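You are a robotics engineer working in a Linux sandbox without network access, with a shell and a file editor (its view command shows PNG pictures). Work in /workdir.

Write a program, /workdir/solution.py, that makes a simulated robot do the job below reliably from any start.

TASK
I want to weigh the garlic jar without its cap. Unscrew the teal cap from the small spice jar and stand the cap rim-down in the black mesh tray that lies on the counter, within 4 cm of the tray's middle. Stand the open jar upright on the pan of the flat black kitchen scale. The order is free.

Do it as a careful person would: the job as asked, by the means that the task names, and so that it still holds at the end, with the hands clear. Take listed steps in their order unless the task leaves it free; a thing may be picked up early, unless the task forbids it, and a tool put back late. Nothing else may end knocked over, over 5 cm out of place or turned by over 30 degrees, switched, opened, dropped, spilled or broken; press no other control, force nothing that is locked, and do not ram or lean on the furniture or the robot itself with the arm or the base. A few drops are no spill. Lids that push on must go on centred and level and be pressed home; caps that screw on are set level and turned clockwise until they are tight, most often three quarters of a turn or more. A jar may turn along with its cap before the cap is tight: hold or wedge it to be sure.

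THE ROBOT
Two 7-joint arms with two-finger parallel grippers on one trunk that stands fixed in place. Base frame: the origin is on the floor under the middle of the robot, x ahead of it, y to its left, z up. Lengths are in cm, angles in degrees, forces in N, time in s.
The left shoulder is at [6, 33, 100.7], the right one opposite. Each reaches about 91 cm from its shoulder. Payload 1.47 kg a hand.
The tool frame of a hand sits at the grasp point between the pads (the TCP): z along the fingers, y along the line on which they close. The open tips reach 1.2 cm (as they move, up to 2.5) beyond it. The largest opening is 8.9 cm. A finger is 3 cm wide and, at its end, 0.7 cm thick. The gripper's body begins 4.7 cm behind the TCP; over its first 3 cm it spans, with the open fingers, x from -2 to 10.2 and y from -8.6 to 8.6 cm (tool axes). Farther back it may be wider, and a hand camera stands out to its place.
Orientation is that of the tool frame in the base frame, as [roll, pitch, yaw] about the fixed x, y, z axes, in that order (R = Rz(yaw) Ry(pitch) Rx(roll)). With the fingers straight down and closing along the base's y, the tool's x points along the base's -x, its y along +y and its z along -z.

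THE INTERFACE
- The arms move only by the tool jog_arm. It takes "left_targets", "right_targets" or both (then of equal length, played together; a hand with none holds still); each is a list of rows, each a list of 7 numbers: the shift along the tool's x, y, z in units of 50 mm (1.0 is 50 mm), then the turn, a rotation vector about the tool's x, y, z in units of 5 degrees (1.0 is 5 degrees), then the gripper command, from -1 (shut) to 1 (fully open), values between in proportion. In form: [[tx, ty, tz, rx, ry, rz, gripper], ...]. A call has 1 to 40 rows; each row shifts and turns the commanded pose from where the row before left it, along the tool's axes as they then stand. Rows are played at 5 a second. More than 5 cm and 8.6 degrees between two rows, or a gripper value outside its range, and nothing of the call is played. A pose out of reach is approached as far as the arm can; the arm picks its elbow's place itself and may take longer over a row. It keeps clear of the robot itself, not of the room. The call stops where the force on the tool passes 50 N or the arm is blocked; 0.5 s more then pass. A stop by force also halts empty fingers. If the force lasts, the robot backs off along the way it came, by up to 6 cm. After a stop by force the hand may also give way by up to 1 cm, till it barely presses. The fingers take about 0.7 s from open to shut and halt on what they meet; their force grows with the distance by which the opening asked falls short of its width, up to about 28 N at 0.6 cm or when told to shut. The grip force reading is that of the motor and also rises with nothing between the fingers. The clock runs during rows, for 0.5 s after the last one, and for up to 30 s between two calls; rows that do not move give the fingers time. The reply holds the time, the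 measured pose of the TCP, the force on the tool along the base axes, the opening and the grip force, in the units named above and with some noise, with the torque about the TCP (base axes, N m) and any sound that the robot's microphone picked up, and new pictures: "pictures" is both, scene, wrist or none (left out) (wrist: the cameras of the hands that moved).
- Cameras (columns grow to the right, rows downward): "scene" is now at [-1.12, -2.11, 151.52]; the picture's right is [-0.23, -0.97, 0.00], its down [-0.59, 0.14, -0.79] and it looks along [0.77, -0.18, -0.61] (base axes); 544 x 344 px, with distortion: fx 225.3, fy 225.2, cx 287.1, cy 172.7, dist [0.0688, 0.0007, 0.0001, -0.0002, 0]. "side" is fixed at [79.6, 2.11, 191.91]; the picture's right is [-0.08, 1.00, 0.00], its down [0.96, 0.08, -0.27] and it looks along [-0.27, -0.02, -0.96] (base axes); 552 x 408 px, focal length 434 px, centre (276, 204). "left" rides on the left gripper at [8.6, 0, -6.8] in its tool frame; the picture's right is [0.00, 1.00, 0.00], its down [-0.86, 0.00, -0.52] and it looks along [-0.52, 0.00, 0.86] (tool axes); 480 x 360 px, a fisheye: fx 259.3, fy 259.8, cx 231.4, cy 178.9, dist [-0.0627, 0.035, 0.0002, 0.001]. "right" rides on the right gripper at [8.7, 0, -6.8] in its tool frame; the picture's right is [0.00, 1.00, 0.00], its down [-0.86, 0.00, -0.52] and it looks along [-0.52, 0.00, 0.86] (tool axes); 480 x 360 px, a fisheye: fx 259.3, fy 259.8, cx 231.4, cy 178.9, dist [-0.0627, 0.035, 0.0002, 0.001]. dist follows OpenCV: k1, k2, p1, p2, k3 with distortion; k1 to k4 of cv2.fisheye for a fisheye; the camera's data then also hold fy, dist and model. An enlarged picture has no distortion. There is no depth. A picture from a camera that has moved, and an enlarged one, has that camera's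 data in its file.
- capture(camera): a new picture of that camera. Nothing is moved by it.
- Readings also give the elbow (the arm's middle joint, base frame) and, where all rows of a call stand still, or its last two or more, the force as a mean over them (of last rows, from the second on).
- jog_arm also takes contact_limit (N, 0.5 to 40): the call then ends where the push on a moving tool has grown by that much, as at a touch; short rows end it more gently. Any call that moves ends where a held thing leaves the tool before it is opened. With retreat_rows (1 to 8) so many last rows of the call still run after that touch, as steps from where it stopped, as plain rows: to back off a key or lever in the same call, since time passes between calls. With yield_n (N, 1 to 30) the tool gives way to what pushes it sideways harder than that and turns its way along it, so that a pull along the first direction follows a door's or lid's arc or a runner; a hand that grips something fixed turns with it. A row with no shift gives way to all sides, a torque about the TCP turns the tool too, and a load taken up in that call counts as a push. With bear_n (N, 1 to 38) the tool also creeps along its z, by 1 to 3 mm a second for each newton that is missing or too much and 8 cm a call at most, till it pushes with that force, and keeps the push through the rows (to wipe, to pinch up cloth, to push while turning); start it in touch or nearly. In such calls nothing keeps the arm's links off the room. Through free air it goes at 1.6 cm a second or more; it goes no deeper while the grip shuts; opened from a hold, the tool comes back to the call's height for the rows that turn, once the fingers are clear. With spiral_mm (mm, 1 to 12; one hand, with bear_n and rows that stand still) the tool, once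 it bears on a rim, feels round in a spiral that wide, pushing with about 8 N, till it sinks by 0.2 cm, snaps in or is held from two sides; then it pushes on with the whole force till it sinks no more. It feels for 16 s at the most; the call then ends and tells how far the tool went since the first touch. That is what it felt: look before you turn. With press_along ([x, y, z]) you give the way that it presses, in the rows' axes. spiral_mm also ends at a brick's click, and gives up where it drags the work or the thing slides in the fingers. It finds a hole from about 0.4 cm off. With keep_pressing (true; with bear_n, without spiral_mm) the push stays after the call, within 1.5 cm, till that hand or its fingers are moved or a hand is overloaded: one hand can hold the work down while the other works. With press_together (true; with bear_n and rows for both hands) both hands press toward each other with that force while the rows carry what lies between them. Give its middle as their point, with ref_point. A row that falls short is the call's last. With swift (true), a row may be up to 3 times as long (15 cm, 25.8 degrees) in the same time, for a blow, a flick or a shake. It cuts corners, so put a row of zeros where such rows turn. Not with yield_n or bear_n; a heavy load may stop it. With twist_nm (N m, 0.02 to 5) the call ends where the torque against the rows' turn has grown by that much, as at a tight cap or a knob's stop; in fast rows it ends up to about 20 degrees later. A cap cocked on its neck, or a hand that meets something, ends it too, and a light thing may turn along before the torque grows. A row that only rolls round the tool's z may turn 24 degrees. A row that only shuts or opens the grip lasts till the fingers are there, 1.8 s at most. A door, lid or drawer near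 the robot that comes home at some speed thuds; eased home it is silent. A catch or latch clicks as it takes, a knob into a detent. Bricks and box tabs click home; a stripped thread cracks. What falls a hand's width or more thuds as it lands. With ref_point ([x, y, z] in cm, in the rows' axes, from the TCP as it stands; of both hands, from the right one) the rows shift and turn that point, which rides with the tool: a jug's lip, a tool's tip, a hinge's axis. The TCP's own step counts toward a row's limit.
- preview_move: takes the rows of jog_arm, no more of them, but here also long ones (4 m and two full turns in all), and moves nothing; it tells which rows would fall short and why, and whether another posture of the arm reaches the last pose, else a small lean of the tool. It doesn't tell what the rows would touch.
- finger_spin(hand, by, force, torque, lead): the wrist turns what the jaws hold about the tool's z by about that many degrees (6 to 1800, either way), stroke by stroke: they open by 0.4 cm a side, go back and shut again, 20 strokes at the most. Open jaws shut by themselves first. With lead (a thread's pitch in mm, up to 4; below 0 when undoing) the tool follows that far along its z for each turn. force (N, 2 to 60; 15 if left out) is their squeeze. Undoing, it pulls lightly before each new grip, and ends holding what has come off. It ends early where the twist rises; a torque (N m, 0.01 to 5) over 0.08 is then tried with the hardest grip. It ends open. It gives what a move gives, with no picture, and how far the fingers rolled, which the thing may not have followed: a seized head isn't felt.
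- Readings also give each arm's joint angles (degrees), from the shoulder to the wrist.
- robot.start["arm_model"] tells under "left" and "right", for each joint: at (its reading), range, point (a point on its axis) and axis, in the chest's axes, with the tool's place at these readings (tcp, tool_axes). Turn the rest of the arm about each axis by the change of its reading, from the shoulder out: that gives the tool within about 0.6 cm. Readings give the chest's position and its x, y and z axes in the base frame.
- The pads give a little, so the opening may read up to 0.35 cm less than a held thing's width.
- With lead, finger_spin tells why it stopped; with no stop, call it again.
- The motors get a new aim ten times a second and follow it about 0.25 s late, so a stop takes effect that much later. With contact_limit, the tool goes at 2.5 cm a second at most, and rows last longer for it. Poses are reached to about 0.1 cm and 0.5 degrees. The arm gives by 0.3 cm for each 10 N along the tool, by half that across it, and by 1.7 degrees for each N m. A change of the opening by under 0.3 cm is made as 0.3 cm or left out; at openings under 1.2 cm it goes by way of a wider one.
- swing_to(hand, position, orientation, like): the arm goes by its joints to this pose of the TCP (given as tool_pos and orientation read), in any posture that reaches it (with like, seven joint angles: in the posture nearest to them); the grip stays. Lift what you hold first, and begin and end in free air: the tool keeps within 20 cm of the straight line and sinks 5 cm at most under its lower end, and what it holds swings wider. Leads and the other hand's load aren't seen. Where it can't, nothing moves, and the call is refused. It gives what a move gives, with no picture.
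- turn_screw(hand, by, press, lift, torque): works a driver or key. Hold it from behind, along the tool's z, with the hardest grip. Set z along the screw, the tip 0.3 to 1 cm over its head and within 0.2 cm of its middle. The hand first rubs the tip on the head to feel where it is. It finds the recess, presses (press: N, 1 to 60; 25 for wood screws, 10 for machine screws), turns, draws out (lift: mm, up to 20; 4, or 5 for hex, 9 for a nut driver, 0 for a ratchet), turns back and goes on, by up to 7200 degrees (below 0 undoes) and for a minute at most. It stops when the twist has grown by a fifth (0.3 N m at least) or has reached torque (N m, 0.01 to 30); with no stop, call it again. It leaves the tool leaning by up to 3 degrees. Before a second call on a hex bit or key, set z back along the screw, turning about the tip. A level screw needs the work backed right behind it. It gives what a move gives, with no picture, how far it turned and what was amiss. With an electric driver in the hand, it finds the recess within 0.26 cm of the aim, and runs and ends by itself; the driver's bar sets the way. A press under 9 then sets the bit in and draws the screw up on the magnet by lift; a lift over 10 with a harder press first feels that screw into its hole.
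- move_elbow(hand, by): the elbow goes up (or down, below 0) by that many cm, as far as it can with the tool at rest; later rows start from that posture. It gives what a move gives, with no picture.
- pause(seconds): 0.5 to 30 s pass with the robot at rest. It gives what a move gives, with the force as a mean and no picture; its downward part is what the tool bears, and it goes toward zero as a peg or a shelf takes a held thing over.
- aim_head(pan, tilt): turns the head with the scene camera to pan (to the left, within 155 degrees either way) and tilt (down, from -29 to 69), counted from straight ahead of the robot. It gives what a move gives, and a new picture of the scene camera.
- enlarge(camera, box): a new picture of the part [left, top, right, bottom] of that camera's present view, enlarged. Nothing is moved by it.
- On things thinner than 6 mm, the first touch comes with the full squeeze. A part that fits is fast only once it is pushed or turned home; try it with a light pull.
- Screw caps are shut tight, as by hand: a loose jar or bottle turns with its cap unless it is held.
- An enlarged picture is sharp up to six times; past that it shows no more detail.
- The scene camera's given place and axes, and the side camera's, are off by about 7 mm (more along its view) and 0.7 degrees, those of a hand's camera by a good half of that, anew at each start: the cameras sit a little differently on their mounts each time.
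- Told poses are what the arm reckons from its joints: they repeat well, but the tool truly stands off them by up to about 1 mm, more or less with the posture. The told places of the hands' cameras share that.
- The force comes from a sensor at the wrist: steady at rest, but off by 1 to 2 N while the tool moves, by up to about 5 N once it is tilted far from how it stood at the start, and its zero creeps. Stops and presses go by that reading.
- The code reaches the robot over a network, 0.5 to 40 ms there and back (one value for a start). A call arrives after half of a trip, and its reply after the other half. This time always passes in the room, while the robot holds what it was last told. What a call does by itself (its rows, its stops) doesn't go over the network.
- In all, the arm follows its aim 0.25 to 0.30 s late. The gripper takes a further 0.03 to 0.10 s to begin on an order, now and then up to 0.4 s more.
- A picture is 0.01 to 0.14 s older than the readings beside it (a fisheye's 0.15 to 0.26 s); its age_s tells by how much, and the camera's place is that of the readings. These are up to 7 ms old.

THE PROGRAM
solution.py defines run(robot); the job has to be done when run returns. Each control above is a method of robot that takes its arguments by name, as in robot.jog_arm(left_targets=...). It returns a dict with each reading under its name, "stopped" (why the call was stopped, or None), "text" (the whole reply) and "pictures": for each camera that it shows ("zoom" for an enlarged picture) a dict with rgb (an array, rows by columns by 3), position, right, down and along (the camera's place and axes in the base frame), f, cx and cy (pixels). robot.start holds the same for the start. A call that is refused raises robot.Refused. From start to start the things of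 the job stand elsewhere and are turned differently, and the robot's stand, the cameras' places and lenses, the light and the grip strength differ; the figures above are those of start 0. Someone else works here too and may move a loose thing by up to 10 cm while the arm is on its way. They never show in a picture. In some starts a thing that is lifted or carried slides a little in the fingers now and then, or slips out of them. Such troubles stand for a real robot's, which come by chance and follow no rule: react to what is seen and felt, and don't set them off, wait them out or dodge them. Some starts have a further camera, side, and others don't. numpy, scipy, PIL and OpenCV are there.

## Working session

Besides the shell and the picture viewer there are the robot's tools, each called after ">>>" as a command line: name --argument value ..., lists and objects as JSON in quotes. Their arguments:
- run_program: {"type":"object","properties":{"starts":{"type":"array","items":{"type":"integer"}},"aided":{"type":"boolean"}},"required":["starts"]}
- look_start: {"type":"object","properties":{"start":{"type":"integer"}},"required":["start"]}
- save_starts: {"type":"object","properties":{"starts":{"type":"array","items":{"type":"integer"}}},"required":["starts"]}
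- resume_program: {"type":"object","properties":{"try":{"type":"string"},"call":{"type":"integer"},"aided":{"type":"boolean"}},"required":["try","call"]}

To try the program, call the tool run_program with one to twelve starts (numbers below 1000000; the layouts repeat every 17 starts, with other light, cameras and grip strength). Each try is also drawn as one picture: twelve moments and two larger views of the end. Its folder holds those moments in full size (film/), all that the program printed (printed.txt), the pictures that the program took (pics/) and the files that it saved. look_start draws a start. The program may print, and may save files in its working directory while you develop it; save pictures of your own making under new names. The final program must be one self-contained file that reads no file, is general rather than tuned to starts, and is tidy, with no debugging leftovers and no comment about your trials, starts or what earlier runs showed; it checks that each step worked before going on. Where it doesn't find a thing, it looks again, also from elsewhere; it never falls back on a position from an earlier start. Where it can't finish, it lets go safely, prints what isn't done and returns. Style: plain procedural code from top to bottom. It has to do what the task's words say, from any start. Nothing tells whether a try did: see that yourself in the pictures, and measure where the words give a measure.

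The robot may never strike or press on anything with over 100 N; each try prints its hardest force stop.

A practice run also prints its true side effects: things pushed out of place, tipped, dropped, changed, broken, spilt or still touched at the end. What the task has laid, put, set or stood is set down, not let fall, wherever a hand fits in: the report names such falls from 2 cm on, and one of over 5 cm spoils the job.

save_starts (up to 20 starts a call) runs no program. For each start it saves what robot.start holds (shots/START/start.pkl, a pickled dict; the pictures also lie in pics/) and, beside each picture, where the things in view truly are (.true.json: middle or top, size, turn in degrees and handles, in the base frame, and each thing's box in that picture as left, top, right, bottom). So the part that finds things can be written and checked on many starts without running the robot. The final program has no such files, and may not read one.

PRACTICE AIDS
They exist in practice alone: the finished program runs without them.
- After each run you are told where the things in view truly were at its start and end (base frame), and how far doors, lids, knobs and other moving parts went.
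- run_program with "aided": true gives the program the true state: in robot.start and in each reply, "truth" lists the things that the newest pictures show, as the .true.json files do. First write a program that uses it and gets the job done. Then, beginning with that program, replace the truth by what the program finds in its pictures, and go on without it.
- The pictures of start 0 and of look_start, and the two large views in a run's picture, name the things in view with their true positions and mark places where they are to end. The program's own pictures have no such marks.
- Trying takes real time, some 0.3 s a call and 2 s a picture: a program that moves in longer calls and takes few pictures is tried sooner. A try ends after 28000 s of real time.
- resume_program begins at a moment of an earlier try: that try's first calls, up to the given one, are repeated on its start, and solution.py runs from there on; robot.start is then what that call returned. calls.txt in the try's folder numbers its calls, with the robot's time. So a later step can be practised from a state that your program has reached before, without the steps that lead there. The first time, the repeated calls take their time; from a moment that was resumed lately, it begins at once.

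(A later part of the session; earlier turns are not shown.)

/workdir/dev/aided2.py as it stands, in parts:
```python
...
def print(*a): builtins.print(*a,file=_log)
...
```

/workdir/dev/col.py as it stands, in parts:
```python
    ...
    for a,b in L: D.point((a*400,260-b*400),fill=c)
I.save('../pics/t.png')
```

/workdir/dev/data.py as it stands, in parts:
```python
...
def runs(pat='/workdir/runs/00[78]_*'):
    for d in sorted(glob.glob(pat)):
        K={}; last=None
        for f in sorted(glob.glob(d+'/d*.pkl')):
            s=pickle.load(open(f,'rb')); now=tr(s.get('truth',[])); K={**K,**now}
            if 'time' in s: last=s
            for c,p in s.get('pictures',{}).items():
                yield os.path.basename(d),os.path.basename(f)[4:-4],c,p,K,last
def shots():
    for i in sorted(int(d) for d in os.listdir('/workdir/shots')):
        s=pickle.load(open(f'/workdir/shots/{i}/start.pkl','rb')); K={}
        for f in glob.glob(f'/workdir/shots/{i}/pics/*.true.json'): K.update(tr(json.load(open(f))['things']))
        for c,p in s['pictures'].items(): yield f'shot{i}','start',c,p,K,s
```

View /workdir/pics/t.png

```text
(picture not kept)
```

```bash
cd /workdir/dev; cat > v_head.py <<'E'
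import cv2
import numpy as np
from scipy.ndimage import map_coordinates
from scipy.optimize import least_squares
from scipy.spatial.transform import Rotation
COUNTER_Z = 91.0
TRAY_Z = 91.5
PAN_Z = 92.8
TRAY_SIZE = (38.8, 38.8, 1.1)
SCALE_SIZE = (22.0, 17.0, 1.8)
PAN_OFFSET = 1.8
JAR_RADIUS = 2.15
CAP_RADIUS = 1.95
CAP_HEIGHT = 1.8
CAP_ON_JAR = 9.4
UP = np.array([0.0, 0.0, 1.0])
def heading(degrees):
    return np.array([np.cos(np.radians(degrees)), np.sin(np.radians(degrees)), 0.0])
E
cat > v_body.py <<'E'
def project(pic, points):
    """Pixels of base-frame points, and whether each lies inside the picture."""
    d = np.asarray(points, float) - pic["position"]
    x, y, z = d @ pic["right"], d @ pic["down"], d @ pic["along"]
    k = list(pic.get("dist", [])) + [0.0] * 5
    off_axis = np.arctan2(np.hypot(x, y), z)
    if pic.get("model") == "fisheye":
        t2 = off_axis ** 2
        gain = off_axis * (1 + t2 * (k[0] + t2 * (k[1] + t2 * (k[2] + t2 * k[3]))))
        gain = gain / np.maximum(np.hypot(x, y), 1e-9)
    else:
        z = np.maximum(z, 1e-3)
        r2 = np.minimum((x * x + y * y) / z ** 2, 9.0)
        gain = (1 + r2 * (k[0] + r2 * (k[1] + r2 * k[4]))) / z
    u = pic["cx"] - 0.5 + pic["f"] * gain * x
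    v = pic["cy"] - 0.5 + pic.get("fy", pic["f"]) * gain * y
    height, width = pic["rgb"].shape[:2]
    inside = (off_axis < 1.02) & (u > 2) & (u < width - 3) & (v > 2) & (v < height - 3)
    return np.stack([u, v], -1), inside


def sight_line(pic, pixel):
    """Unit vector from the camera through a pixel."""
    lens = np.array([[pic["f"], 0, pic["cx"] - 0.5], [0, pic.get("fy", pic["f"]), pic["cy"] - 0.5], [0, 0, 1]])
    undistort = cv2.fisheye.undistortPoints if pic.get("model") == "fisheye" else cv2.undistortPoints
    dist = np.asarray(pic.get("dist", np.zeros(4)), float)
    x, y = undistort(np.array([[pixel]], float), lens, dist).ravel()
    ray = x * pic["right"] + y * pic["down"] + pic["along"]
    return ray / np.linalg.norm(ray)


def sample(image, pic, points):
    """Values of a one-channel image at base-frame points, and which of them are in view."""
    pixels, inside = project(pic, points)
    return map_coordinates(image, [pixels[..., 1], pixels[..., 0]], order=1, mode="nearest"), inside


def teal_outlines(pic):
    """Convex outlines, in pixels, of the patches that have the cap's colour."""
    red, green, blue = np.log(cv2.GaussianBlur(pic["rgb"].astype(np.float32), (0, 0), 0.6) + 6).transpose(2, 0, 1)
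    teal = green - red - 1.5 * np.maximum(blue - green, 0) - np.maximum(green - blue - 0.1, 0)
    mask = cv2.morphologyEx((teal > 0.3).astype(np.uint8), cv2.MORPH_OPEN, np.ones((3, 3), np.uint8))
    count, labels, stats, _ = cv2.connectedComponentsWithStats(mask)
    outlines = []
    for label in range(1, count):
        if stats[label, cv2.CC_STAT_AREA] >= 16 and np.percentile(teal[labels == label], 80) > 0.42:
            pixels = np.argwhere(labels == label)[:, ::-1].astype(np.int32)
            outlines.append(cv2.convexHull(pixels)[:, 0].astype(float))
    return outlines


def find_cap(pic, z, z_doubt=0.01):
    """Middle of the upright cap, expected at height z, or None: fits a cylinder to each teal patch."""
    ring = np.array([heading(a) for a in range(0, 360, 10)])
    cylinder = np.vstack([CAP_RADIUS * ring - CAP_HEIGHT / 2 * UP, (CAP_RADIUS - 0.05) * ring + CAP_HEIGHT / 2 * UP])
    directions = ring[:, :2].T
    best_misfit, best = 0.2, None
    for outline in teal_outlines(pic):
        ray = sight_line(pic, (outline.min(0) + outline.max(0)) / 2)
        if ray[2] > -0.1:
            continue
        distance = (z - pic["position"][2]) / ray[2]
        guess = pic["position"] + distance * ray
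        if not (3 < distance < 150 and project(pic, guess)[1]):
            continue
        radius = pic["f"] * CAP_RADIUS / distance
        extent = (outline @ directions).max(0) + 0.5

        def gaps(middle):
            return (extent - (project(pic, middle + cylinder)[0] @ directions).max(0)) / (radius + 8)

        def residuals(middle):
            gap = gaps(middle) / 0.03
            # Glare and fingers hide parts of the cap, so a patch that falls short counts for less.
            gap = np.where(gap < 0, -np.sqrt(np.log1p(gap ** 2)), gap)
            return np.append(gap, 2 * (middle[2] - z) / z_doubt)

        middle = least_squares(residuals, guess).x
        misfit = np.abs(gaps(middle)).mean()
        if misfit < best_misfit:
            best_misfit, best = misfit, middle
    return best


def outline_scores(pic, brightness, size, poses, gap):
    """How well each pose (x, y, yaw) of a flat dark box matches the dark-to-light edges in a picture."""
    length, width, thickness = size
    steps = np.linspace(-0.36, 0.36, 7)
    yaw = np.radians(poses[:, 2])
    ahead = np.stack([np.cos(yaw), np.sin(yaw), 0 * yaw], -1)[:, None]
    across = np.cross(UP, ahead)
    middle = np.column_stack([poses[:, :2], np.full(len(poses), COUNTER_Z)])[:, None]
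    sides = []
    for normal, tangent, depth, span in ((ahead, across, length, width), (-ahead, across, length, width),
                                         (across, ahead, width, length), (-across, ahead, width, length)):
        edge = middle + normal * depth / 2 + tangent * span * steps[:, None]
        far_side = np.sum((edge - pic["position"]) * normal, -1, keepdims=True) > 0
        edge = edge + np.where(far_side, thickness, 0.2) * UP
        outer, outer_seen = sample(brightness, pic, edge + gap * normal)
        inner, inner_seen = sample(brightness, pic, edge - gap * normal)
        sides.append(np.mean(np.tanh((outer - inner) / 0.6) * (outer_seen & inner_seen), -1))
    return 0.8 * np.mean(sides, 0) + 0.2 * np.min(sides, 0)


def find_dark_box(pic, size, near, reach):
    """Best pose (x, y, yaw) of a flat dark box on the counter within reach of near, and its score."""
    brightness = np.log(cv2.GaussianBlur(pic["rgb"].astype(np.float32).mean(2), (0, 0), 0.8) + 10)
    offsets = np.arange(-reach, reach + 1, 2.0)
    yaws = np.arange(0, 90 if size[0] == size[1] else 180, 7.5)
    poses = np.stack(np.meshgrid(near[0] + offsets, near[1] + offsets, yaws), -1).reshape(-1, 3)
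    scores = outline_scores(pic, brightness, size, poses, 2.0)
    nudges = np.stack(np.meshgrid(*[np.arange(-2, 3)] * 3), -1).reshape(-1, 3) * [0.5, 0.5, 1.5]
    found = []
    for pose in poses[np.argsort(-scores)[:12]]:
        for gap in (1.6, 1.0, 0.6):
            trials = pose + gap * nudges
            pose = trials[np.argmax(outline_scores(pic, brightness, size, trials, gap))]
        found.append(pose)
    scores = outline_scores(pic, brightness, size, np.array(found), 1.2)
    return found[np.argmax(scores)], scores.max()
E
cat v_head.py v_body.py > vision.py
cat > t_cap.py <<'E'
from vision import *; from data import *
import itertools,collections,time
np.set_printoptions(precision=2,suppress=True,linewidth=170)
E=collections.defaultdict(list)
for d,tag,c,p,K,s in itertools.chain(runs('/workdir/runs/008_*'),shots()):
    if c=='side' or 'lid' not in K or K['lidtilt']>5: continue
    if not project(p,K['lid'])[1]: continue
    m=find_cap(p,K['lid'][2],0.3 if c=='left' else 0.01)
    E[tag,c].append((d,np.full(3,np.nan) if m is None else m-K['lid']))
for k,v in E.items():
    if k[0] in('start','survey','above','before','around','gripped','lifted','carried','regrip','hover1','hover2','capleft','capdone','end'):
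        e=np.array([x[1] for x in v]); n=np.linalg.norm(e[:,:2],axis=1)
        print(k,len(v),'miss',[x[0][-7:] for x in v if np.isnan(x[1][0])],np.sort(n)[-9:],'dz',np.nanmean(e[:,2]).round(2),np.nanstd(e[:,2]).round(2))
E
cat > t_box.py <<'E'
from vision import *; from data import *
import itertools,collections,time
np.set_printoptions(precision=2,suppress=True,linewidth=190)
E=collections.defaultdict(list)
for d,tag,c,p,K,s in runs('/workdir/runs/008_*'):
    if tag not in('survey','above','lifted','carried','capdone','overpan','end','back','hover1','capleft','lift2'): continue
    for n,size,t in (('tray',TRAY_SIZE,K['tray']),('scale',SCALE_SIZE,K['pan']-[1.8,0,0])):
        t0=time.time()
        pose,sc=find_dark_box(p,size,*(((65,0),50) if tag=='survey' and c=='scene' else (t[:2]+[3.3,-4.1],14)))
        E[n,tag,c].append((np.linalg.norm(pose[:2]-t[:2]),sc,time.time()-t0))
for k,v in sorted(E.items()):
    v=np.array(v); print(k,' '.join(f'{a:.1f}/{b:.2f}' for a,b,_ in v),v[:,2].mean().round(1))
E
python3 t_cap.py; python3 t_box.py
```

```text
('start', 'scene') 25 miss [] [1.2  1.2  1.31 1.31 1.42 1.6  1.6  1.7  1.74] dz -0.0 0.0
('start', 'right') 25 miss ['_start1', 'shot1'] [0.8  0.89 0.89 0.96 0.96 1.35 1.35  nan  nan] dz -0.0 0.0
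('start', 'left') 25 miss ['start12', 'shot12'] [0.76 0.76 1.09 1.22 1.22 1.37 1.37  nan  nan] dz -0.16 0.16
('survey', 'scene') 8 miss [] [0.34 0.36 0.39 0.43 0.71 1.31 1.35 1.49] dz -0.0 0.0
('survey', 'left') 8 miss ['start11', 'start13', '_start8'] [0.3  0.48 0.84 0.89 1.64  nan  nan  nan] dz -0.13 0.13
('survey', 'right') 8 miss ['start12', 'start15', '_start3', '_start4'] [0.87 1.48 1.49 2.63  nan  nan  nan  nan] dz -0.0 0.0
('above', 'left') 8 miss ['start11'] [0.04 0.08 0.18 0.57 0.7  0.77 1.18  nan] dz -0.23 0.17
('before', 'left') 8 miss [] [0.14 0.24 0.36 0.38 0.42 0.57 0.93 0.98] dz -0.22 0.24
('around', 'left') 8 miss [] [0.08 0.11 0.26 0.3  0.33 0.37 0.53 0.61] dz -0.08 0.27
('gripped', 'left') 8 miss [] [0.07 0.13 0.21 0.23 0.36 0.36 0.4  0.65] dz -0.14 0.24
('lifted', 'scene') 8 miss [] [0.25 0.26 0.33 0.47 0.51 1.04 1.25 1.62] dz -0.0 0.0
('lifted', 'left') 8 miss [] [0.01 0.12 0.28 0.31 0.31 0.33 0.43 0.66] dz -0.11 0.24
('carried', 'scene') 8 miss [] [0.3  0.47 0.69 0.7  0.71 1.09 1.41 1.5 ] dz 0.0 0.0
('carried', 'left') 8 miss [] [0.08 0.15 0.23 0.26 0.3  0.3  0.39 0.59] dz -0.07 0.25
('regrip', 'left') 8 miss [] [0.08 0.19 0.19 0.29 0.31 0.35 0.38 0.6 ] dz -0.11 0.25
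('hover1', 'right') 8 miss [] [0.04 0.12 0.16 0.33 0.39 0.42 0.59 0.94] dz 0.0 0.0
('hover2', 'right') 8 miss [] [0.08 0.17 0.19 0.25 0.44 0.51 0.53 0.96] dz 0.0 0.0
('capleft', 'right') 7 miss [] [0.12 0.16 0.32 0.35 0.48 0.58 0.8 ] dz 0.0 0.0
('capdone', 'scene') 7 miss [] [0.27 0.3  0.55 0.66 0.92 0.95 1.15] dz 0.0 0.0
('capdone', 'right') 7 miss [] [0.09 0.17 0.33 0.54 0.74 0.79 0.98] dz 0.0 0.0
('end', 'scene') 7 miss [] [0.25 0.3  0.56 0.62 0.92 1.01 1.17] dz 0.0 0.0
('end', 'left') 7 miss ['start13'] [0.4  0.7  0.77 0.95 1.37 1.37  nan] dz -0.09 0.01
('scale', 'above', 'left') 1.5/0.68 0.1/0.39 0.2/0.58 0.3/0.45 0.2/0.41 0.9/0.85 0.6/0.83 1.4/0.87 0.1
('scale', 'back', 'left') 2.5/0.50 0.6/0.51 1.3/0.61 0.6/0.54 3.4/0.50 4.7/0.46 3.0/0.48 1.6/0.53 0.1
('scale', 'capdone', 'right') 0.9/0.60 2.0/0.64 1.3/0.68 2.3/0.62 1.7/0.58 7.6/0.39 3.6/0.43 0.4/0.60 0.1
('scale', 'capdone', 'scene') 0.4/0.66 0.9/0.89 1.6/0.77 2.5/0.79 0.7/0.89 1.6/0.75 1.0/0.76 1.1/0.64 0.1
('scale', 'capleft', 'right') 4.0/0.46 3.2/0.44 1.3/0.40 11.5/0.51 2.4/0.61 8.7/0.53 5.1/0.42 2.7/0.48 0.1
('scale', 'carried', 'left') 22.2/0.23 21.6/0.19 20.4/0.18 20.8/0.24 21.6/0.18 22.1/0.18 23.5/0.20 21.7/0.16 0.1
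('scale', 'carried', 'scene') 0.5/0.60 1.1/0.79 1.5/0.80 2.2/0.81 0.5/0.79 1.6/0.65 1.1/0.67 0.9/0.55 0.1
('scale', 'end', 'left') 0.8/0.58 0.3/0.64 0.1/0.69 0.4/0.64 0.3/0.65 1.2/0.60 0.5/0.70 1.7/0.61 0.1
('scale', 'end', 'scene') 0.9/0.61 1.5/0.83 1.4/0.78 2.3/0.74 0.1/0.81 1.8/0.82 1.2/0.74 0.9/0.85 0.1
('scale', 'hover1', 'right') 1.1/0.20 5.2/0.32 1.1/0.15 0.8/0.21 3.8/0.31 1.6/0.25 0.9/0.23 1.1/0.30 0.1
('scale', 'lift2', 'left') 21.5/0.28 20.8/0.21 21.8/0.24 21.0/0.22 21.1/0.19 21.6/0.20 24.0/0.26 20.6/0.15 0.1
('scale', 'lifted', 'left') 1.1/0.53 24.6/0.39 0.4/0.32 24.2/0.44 14.4/0.33 1.2/0.58 0.8/0.69 1.3/0.86 0.1
('scale', 'lifted', 'scene') 0.6/0.63 1.1/0.89 1.7/0.71 2.2/0.81 2.5/0.46 1.8/0.86 1.1/0.77 0.9/0.85 0.1
('scale', 'overpan', 'left') 4.9/0.30 3.1/0.35 11.4/0.40 4.2/0.33 4.5/0.28 0.9/0.31 6.1/0.30 1.0/0.40 0.1
('scale', 'overpan', 'scene') 1.7/0.49 0.6/0.62 2.7/0.55 2.2/0.53 1.2/0.61 1.6/0.55 2.0/0.49 0.9/0.56 0.1
('scale', 'survey', 'left') 1.2/0.71 0.7/0.89 0.1/0.81 0.6/0.84 0.2/0.87 1.1/0.80 0.9/0.83 1.2/0.82 0.1
('scale', 'survey', 'right') 1.5/0.69 0.4/0.46 1.1/0.61 2.4/0.72 5.0/0.44 0.7/0.68 1.8/0.68 0.6/0.88 0.1
('scale', 'survey', 'scene') 0.6/0.63 1.1/0.88 1.5/0.79 2.2/0.81 0.5/0.83 2.0/0.87 1.3/0.77 0.9/0.85 0.5
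('tray', 'above', 'left') 1.1/0.83 0.5/0.71 1.1/0.43 1.3/0.55 1.1/0.84 1.1/0.82 1.5/0.76 1.0/0.72 0.1
('tray', 'back', 'left') 1.0/0.39 0.3/0.40 0.4/0.30 1.7/0.35 1.3/0.42 2.2/0.37 1.3/0.35 2.4/0.36 0.1
('tray', 'capdone', 'right') 0.3/0.68 1.3/0.74 0.9/0.63 0.7/0.67 0.9/0.62 0.3/0.67 0.6/0.64 0.2/0.73 0.1
('tray', 'capdone', 'scene') 1.4/0.69 1.3/0.75 0.9/0.66 0.5/0.64 0.2/0.77 2.0/0.71 1.7/0.69 0.4/0.76 0.1
('tray', 'capleft', 'right') 0.6/0.38 1.3/0.45 0.4/0.35 2.1/0.36 0.5/0.41 0.4/0.45 0.2/0.40 0.6/0.46 0.1
('tray', 'carried', 'left') 0.4/0.66 1.6/0.50 0.7/0.32 0.2/0.58 1.1/0.52 2.5/0.41 1.0/0.68 2.4/0.42 0.1
('tray', 'carried', 'scene') 1.2/0.65 1.1/0.69 0.7/0.65 0.5/0.67 0.3/0.71 1.8/0.71 1.6/0.65 0.4/0.68 0.1
('tray', 'end', 'left') 0.8/0.43 0.3/0.44 0.9/0.30 1.1/0.37 0.6/0.44 1.4/0.42 0.7/0.38 1.6/0.43 0.1
('tray', 'end', 'scene') 1.1/0.90 1.3/0.86 1.0/0.79 0.6/0.93 0.1/0.89 1.7/0.93 1.3/0.91 0.5/0.88 0.1
('tray', 'hover1', 'right') 0.9/0.38 1.2/0.39 2.5/0.34 1.3/0.38 0.1/0.38 0.9/0.38 0.6/0.37 0.9/0.33 0.1
('tray', 'lift2', 'left') 0.5/0.67 1.5/0.53 0.7/0.34 0.3/0.63 1.1/0.53 2.2/0.43 0.9/0.65 2.6/0.38 0.1
('tray', 'lifted', 'left') 0.4/0.55 0.7/0.76 10.7/0.37 1.8/0.66 0.7/0.81 1.5/0.47 1.7/0.52 0.8/0.73 0.1
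('tray', 'lifted', 'scene') 1.1/0.91 1.3/0.86 1.0/0.78 0.6/0.93 0.1/0.90 1.7/0.93 1.3/0.92 0.5/0.88 0.1
('tray', 'overpan', 'left') 1.6/0.23 1.5/0.27 14.8/0.18 2.4/0.17 1.2/0.30 1.8/0.23 0.9/0.21 1.8/0.29 0.1
('tray', 'overpan', 'scene') 1.0/0.90 1.3/0.86 0.8/0.79 0.6/0.93 0.2/0.89 1.7/0.93 1.3/0.91 0.5/0.88 0.1
('tray', 'survey', 'left') 0.8/0.73 0.6/0.77 2.1/0.45 0.5/0.61 0.3/0.83 1.0/0.66 0.9/0.70 0.9/0.75 0.1
('tray', 'survey', 'right') 0.0/0.87 1.1/0.93 1.0/0.66 1.3/0.82 0.6/0.91 0.3/0.86 0.5/0.85 0.3/0.55 0.1
('tray', 'survey', 'scene') 1.1/0.93 1.4/0.82 1.0/0.74 0.5/0.93 0.1/0.89 1.6/0.93 1.3/0.93 0.5/0.88 0.3
```

```bash
cd /workdir/dev; python3 - <<'E'
from vision import *; from data import *
from PIL import Image
import collections
rows=collections.defaultdict(list)
for d,tag,c,p,K,s in runs('/workdir/runs/008_start[134]*'):
    if c=='left' and tag in('before','lift2','overpan','back','end') or (c,tag)==('scene','end'):
        r,g,b=np.log(cv2.GaussianBlur(p['rgb'].astype('f4'),(0,0),1.0)+10).transpose(2,0,1)
        f=np.clip((2*g-r-b+.1)/.45,0,1); im=np.repeat((f*255).astype('u1')[...,None],3,2)
        foot=K['jar']-5*UP
        ring=np.array([heading(a) for a in range(0,360,20)])
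        uv,_=project(p,foot+2*ring+7.5*UP)
        cu,cv=project(p,foot+6*UP)[0]; h=90 if c=='left' else 25
        for u,v in uv: im[int(round(v)),int(round(u))]=(255,0,0)
        rows[d].append(Image.fromarray(im).crop((cu-h,cv-h,cu+h,cv+h)).resize((170,170)))
M=Image.new('RGB',(170*len(rows),170*6))
for j,r in enumerate(rows.values()):
    for i,im in enumerate(r): M.paste(im,(170*j,170*i))
M.save('../pics/t.png')
E
```

```text
(no output)
```

View /workdir/pics/t.png

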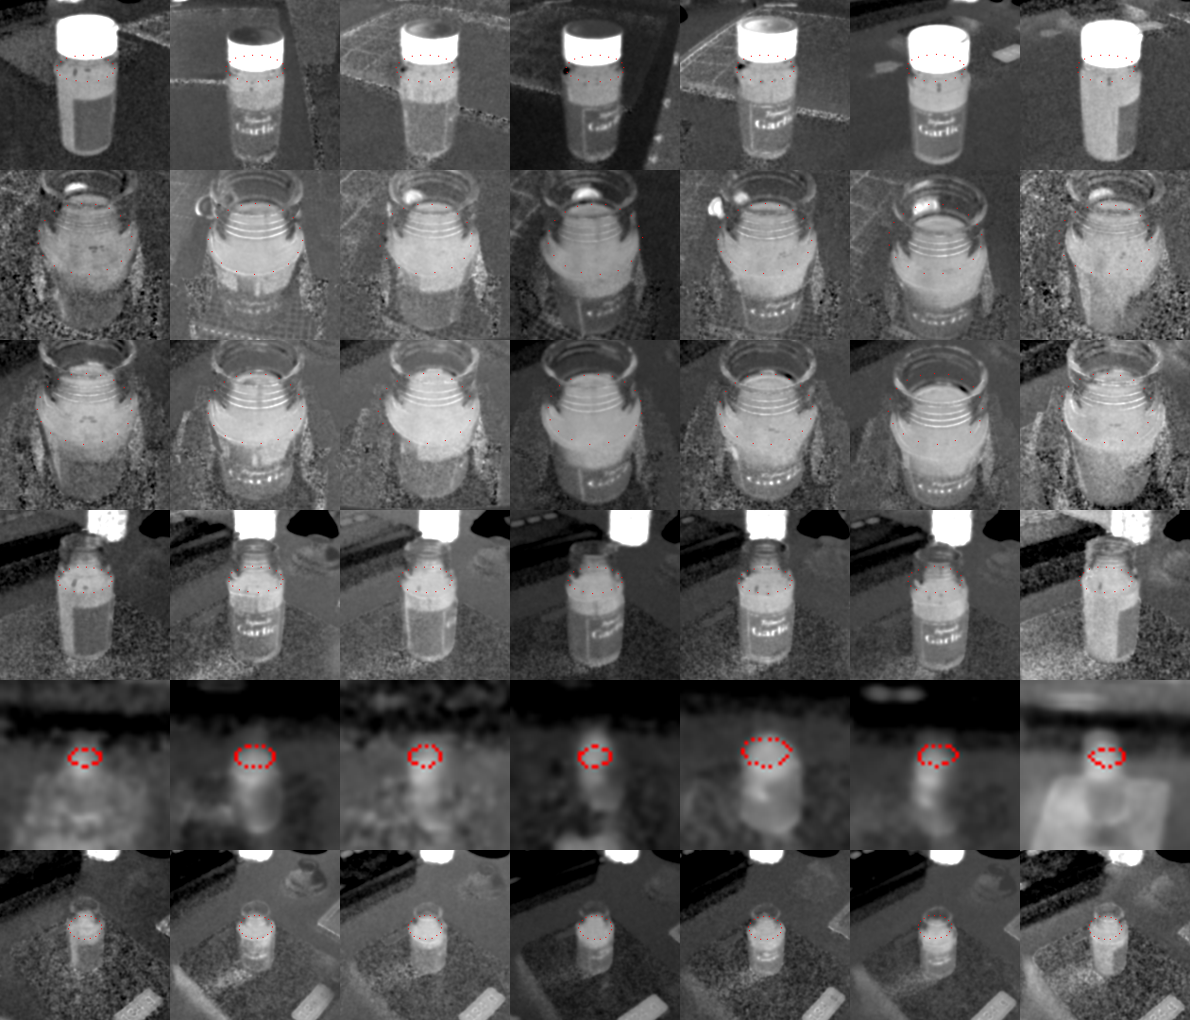

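```bash
cd /workdir; ls; ls dev runs; cat dev/lib.py; cat dev/aided2.py
```

```text
dev
pics
runs
shots
solution.py
start0
summ.py
dev:
aided1.py
aided2.py
brief.py
cam.py
col.py
data.py
kin.py
lib.py
mont.py
t_box.py
t_cap.py
v_body.py
v_head.py
vision.py

runs:
002_start0
003_start0
004_start0
005_start0
006_start1
006_start11
006_start12
006_start13
006_start15
006_start3
006_start4
006_start8
007_start11
008_start1
008_start11
008_start12
008_start13
008_start15
008_start3
008_start4
008_start8
import numpy as np, pickle
from scipy.spatial.transform import Rotation as Rot
from PIL import Image
DOWN=np.diag([-1.,1,-1])
def Rz(a): return Rot.from_euler('z',a,degrees=True).as_matrix()
def side(yaw,tilt):
    y,t=np.radians([yaw,tilt])
    z=np.array([np.cos(y)*np.cos(t),np.sin(y)*np.cos(t),-np.sin(t)])
    x=np.array([np.cos(y)*np.sin(t),np.sin(y)*np.sin(t),np.cos(t)])
    return np.column_stack([x,np.cross(z,x),z])
def pose(s,h): return np.array(s[h+'_tool_pos']),Rot.from_euler('xyz',s[h+'_orientation'],degrees=True).as_matrix()
def rpy(R): return [float(v) for v in Rot.from_matrix(R).as_euler('xyz',degrees=True)]
def rows(s,h,p,R,g,step=4.,turn=8.):
    p0,R0=pose(s,h)
    if R is None: R=R0
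    p=np.array(p,float)
    rv=Rot.from_matrix(R0.T@R).as_rotvec()
    n=int(max(1,np.ceil(np.linalg.norm(p-p0)/step),np.ceil(np.degrees(np.linalg.norm(rv))/turn)))
    out=[]
    for i in range(n):
        Ri=R0@Rot.from_rotvec(rv*i/n).as_matrix()
        out.append([float(v) for v in np.r_[Ri.T@(p-p0)/n/5,np.degrees(rv)/n/5,g]])
    return out
def move(robot,s,h,p,R,g,step=4.,**kw):
    r=robot.jog_arm(**{h+'_targets':rows(s,h,p,R,g,step)},**kw)
    print('move',h,np.round(p,1),'->',r[h+'_tool_pos'],r[h+'_orientation'],r[h+'_joint angles'],'F',r[h+'_force'],'w',r[h+'_grip_width'],r['stopped'])
    return r
def grip(robot,h,g,n=5,**kw):
    r=robot.jog_arm(**{h+'_targets':[[0,0,0,0,0,0,g]]*n},**kw)
    print('grip',h,g,r[h+'_grip_width'],r[h+'_gripper_force'],r[h+'_force'],r[h+'_wrist_torque'],r['stopped'])
    return r
def keep(r,name):
    for c,p in r['pictures'].items():
        Image.fromarray(p['rgb']).save(f'{name}_{c}.png')
    pickle.dump(r,open(f'{name}.pkl','wb'))
import numpy as np, pickle
from scipy.spatial.transform import Rotation as Rot
from PIL import Image
DOWN=np.diag([-1.,1,-1])
def Rz(a): return Rot.from_euler('z',a,degrees=True).as_matrix()
def side(yaw,tilt):
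    y,t=np.radians([yaw,tilt])
    z=np.array([np.cos(y)*np.cos(t),np.sin(y)*np.cos(t),-np.sin(t)])
    x=np.array([np.cos(y)*np.sin(t),np.sin(y)*np.sin(t),np.cos(t)])
    return np.column_stack([x,np.cross(z,x),z])
def pose(s,h): return np.array(s[h+'_tool_pos']),Rot.from_euler('xyz',s[h+'_orientation'],degrees=True).as_matrix()
def rpy(R): return [float(v) for v in Rot.from_matrix(R).as_euler('xyz',degrees=True)]
def rows(s,h,p,R,g,step=4.,turn=8.):
    p0,R0=pose(s,h)
    if R is None: R=R0
    p=np.array(p,float)
    rv=Rot.from_matrix(R0.T@R).as_rotvec()
    n=int(max(1,np.ceil(np.linalg.norm(p-p0)/step),np.ceil(np.degrees(np.linalg.norm(rv))/turn)))
    out=[]
    for i in range(n):
        Ri=R0@Rot.from_rotvec(rv*i/n).as_matrix()
        out.append([float(v) for v in np.r_[Ri.T@(p-p0)/n/5,np.degrees(rv)/n/5,g]])
    return out
def move(robot,s,h,p,R,g,step=4.,**kw):
    r=robot.jog_arm(**{h+'_targets':rows(s,h,p,R,g,step)},**kw)
    print('move',h,np.round(p,1),'->',r[h+'_tool_pos'],r[h+'_orientation'],r[h+'_joint angles'],'F',r[h+'_force'],'w',r[h+'_grip_width'],r['stopped'])
    return r
def grip(robot,h,g,n=5,**kw):
    r=robot.jog_arm(**{h+'_targets':[[0,0,0,0,0,0,g]]*n},**kw)
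    print('grip',h,g,r[h+'_grip_width'],r[h+'_gripper_force'],r[h+'_force'],r[h+'_wrist_torque'],r['stopped'])
    return r
def keep(r,name):
    for c,p in r['pictures'].items():
        Image.fromarray(p['rgb']).save(f'{name}_{c}.png')
    pickle.dump(r,open(f'{name}.pkl','wb'))
K={}
_log=open('log.txt','w',buffering=1)
import builtins
def print(*a): builtins.print(*a,file=_log)
N=[0]
def upd(s,tag):
    for t in s.get('truth',[]):
        if t['name']=='bottom drying tray': K['tray']=np.array(t.get('top',t.get('centre')))
        if t['name']=='kitchen scale pan': K['pan']=np.array(t['top'])
        if t['name']=='lid': K['lid']=np.array(t['centre']); K['lt']=(t['yaw'],t['tilt'])
        if t['name']=='spice jar': K['jar']=np.array(t['centre']); K['jt']=(t['yaw'],t['tilt'])
    if 'time' in s: print('#',tag,s['time'],'jar',K.get('jar'),K.get('jt'),'lid',K.get('lid'),K.get('lt'),'tray',K.get('tray'),'pan',K.get('pan'),'L',s['left_tool_pos'],s['left_grip_width'],'R',s['right_tool_pos'],s['right_grip_width'],s['stopped'])
    N[0]+=1; pickle.dump(s,open(f'd{N[0]:02d}_{tag}.pkl','wb'))
def top(xdir): return Rz(xdir+180)@DOWN
def azim(p,y0): return np.degrees(np.arctan2(p[1]-y0,p[0]-6))
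def flat(a): return np.array([np.cos(np.radians(a)),np.sin(np.radians(a)),0])
def run(robot):
    s=robot.start; upd(s,'start')
    s=move(robot,s,'left',np.r_[s['left_tool_pos'][:2],124],None,1)
    s=move(robot,s,'right',[35,-30,125],DOWN,1)
    s=robot.swing_to(hand='right',position=[40,-35,122],orientation=rpy(top(-70)),like=[0,0,0,85,0,85,70])
    s=robot.swing_to(hand='left',position=[42,40,118],orientation=rpy(side(-40,5)),like=[-10,-8,0,150,110,70,-150])
    s=robot.aim_head(pan=5,tilt=48); upd(s,'survey')
    upd(robot.capture(camera='left'),'survey'); upd(robot.capture(camera='right'),'survey')
    for k in range(3):
        jar=K['jar'].copy(); yaw=azim(jar,33)-35; R=side(yaw,5); d=flat(yaw)
        g=np.r_[jar[:2],96.9]-1.0*d
        s=move(robot,s,'left',g-8*d+[0,0,12],R,1,pictures='wrist'); upd(s,'above')
        if np.linalg.norm(K['jar']-jar)>1: continue
        s=move(robot,s,'left',g-8*d,R,1,pictures='wrist'); upd(s,'before')
        if np.linalg.norm(K['jar']-jar)<1: break
        s=move(robot,s,'left',g-8*d+[0,0,12],R,1)
    s=move(robot,s,'left',g,R,1,pictures='wrist',step=1.5); upd(s,'around')
    s=grip(robot,'left',-1,6,pictures='wrist'); upd(s,'gripped')
    s=move(robot,s,'left',g+[0,0,3.5],R,-1,step=1,pictures='both'); upd(s,'lifted')
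    w=K['tray']+12.5*flat(120); yaw=azim(w,33)-25; R=side(yaw,5); d=flat(yaw); w[2]=97.4
    s=move(robot,s,'left',w-d+[0,0,3],R,-1,step=2,pictures='both'); upd(s,'carried')
    s=move(robot,s,'left',w-d-[0,0,1],R,-1,step=.25,contact_limit=4,pictures='wrist'); upd(s,'set')
    s=grip(robot,'left',0.4,4,pictures='wrist'); upd(s,'letgo')
    s=move(robot,s,'left',np.r_[K['jar'][:2],97.4]-d,R,0.4,step=1,pictures='wrist'); upd(s,'around2')
    s=grip(robot,'left',-1,5,pictures='wrist'); upd(s,'regrip')
    cap=K['lid'].copy()
    s=move(robot,s,'right',cap+[0,0,9],top(yaw+45),0.6,pictures='wrist'); upd(s,'hover1')
    s=move(robot,s,'right',cap+[0,0,9],top(yaw-45),0.6,pictures='wrist'); upd(s,'hover2')
    s=move(robot,s,'right',cap+[0,0,1.8],top(yaw-40),0.3,step=1,contact_limit=8)
    s=grip(robot,'right',-1,6,pictures='wrist'); upd(s,'capgrip')
    for k in range(8):
        if k==0:
            for i in range(4):
                s=robot.jog_arm(right_targets=[[0,0,0,0,0,-.5,-1]]*2); print('  T',s['right_wrist_torque'][2],s['right_gripper_force'],s['left_gripper_force'])
        s=robot.jog_arm(right_targets=[[0,0,-0.4*10/360/5,0,0,-2,-1]]*(6 if k==0 else 8)); f0=s['right_force'][2]
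        z0=s['right_tool_pos'][2]; s=robot.jog_arm(right_targets=[[0,0,-0.03,0,0,0,-1]]*4+[[0,0,0,0,0,0,-1]]*3); print('pull',k,f0,s['right_force'],s['right_wrist_torque'],s['right_tool_pos'][2]-z0,s['left_force'])
        if s['right_force'][2]>-2 and s['right_force'][2]>f0-2: break
        s=robot.jog_arm(right_targets=[[0,0,0.12,0,0,0,-1]]+[[0,0,0,0,0,0,0.2]]*3+[[0,0,0,0,0,4,0.2]]*4+[[0,0,0,0,0,0,-1]]*4)
    s=move(robot,s,'right',cap+[0,0,4.8],None,-1,step=1,pictures='wrist'); upd(s,'capoff')
    t=K['tray']
    s=move(robot,s,'right',[t[0],t[1],cap[2]+4.8],top(yaw),-1,step=2,pictures='wrist'); upd(s,'capover')
    s=move(robot,s,'right',[t[0],t[1],96],None,-1,step=2,pictures='wrist'); upd(s,'caplow')
    s=move(robot,s,'right',[t[0],t[1],93],None,-1,step=.25,contact_limit=3,pictures='wrist'); upd(s,'capset')
    s=grip(robot,'right',0.3,4)
    s=move(robot,s,'right',[t[0],t[1],103],None,0.3,step=2,pictures='wrist'); upd(s,'capleft')
    s=move(robot,s,'right',[t[0]-5,t[1]-8,118],None,1,pictures='both'); upd(s,'capdone')
    s=move(robot,s,'left',np.array(s['left_tool_pos'])+[0,0,3.3],None,-1,step=1,pictures='wrist'); upd(s,'lift2')
    p=K['pan']; yaw=azim(p,33)-25; R=side(yaw,5); d=flat(yaw); z=s['left_tool_pos'][2]
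    s=move(robot,s,'left',np.r_[p[:2],z]-d,R,-1,step=2,pictures='both'); upd(s,'overpan')
    s=move(robot,s,'left',np.r_[p[:2],97.5]-d,R,-1,step=.25,contact_limit=3,pictures='wrist'); upd(s,'onpan')
    s=grip(robot,'left',1,5)
    s=move(robot,s,'left',np.array(s['left_tool_pos'])-9*d+[0,0,1],R,1,step=1.5,pictures='wrist'); upd(s,'back')
    s=move(robot,s,'left',np.array(s['left_tool_pos'])-5*d+[0,0,12],R,1,pictures='both'); upd(s,'end')
```

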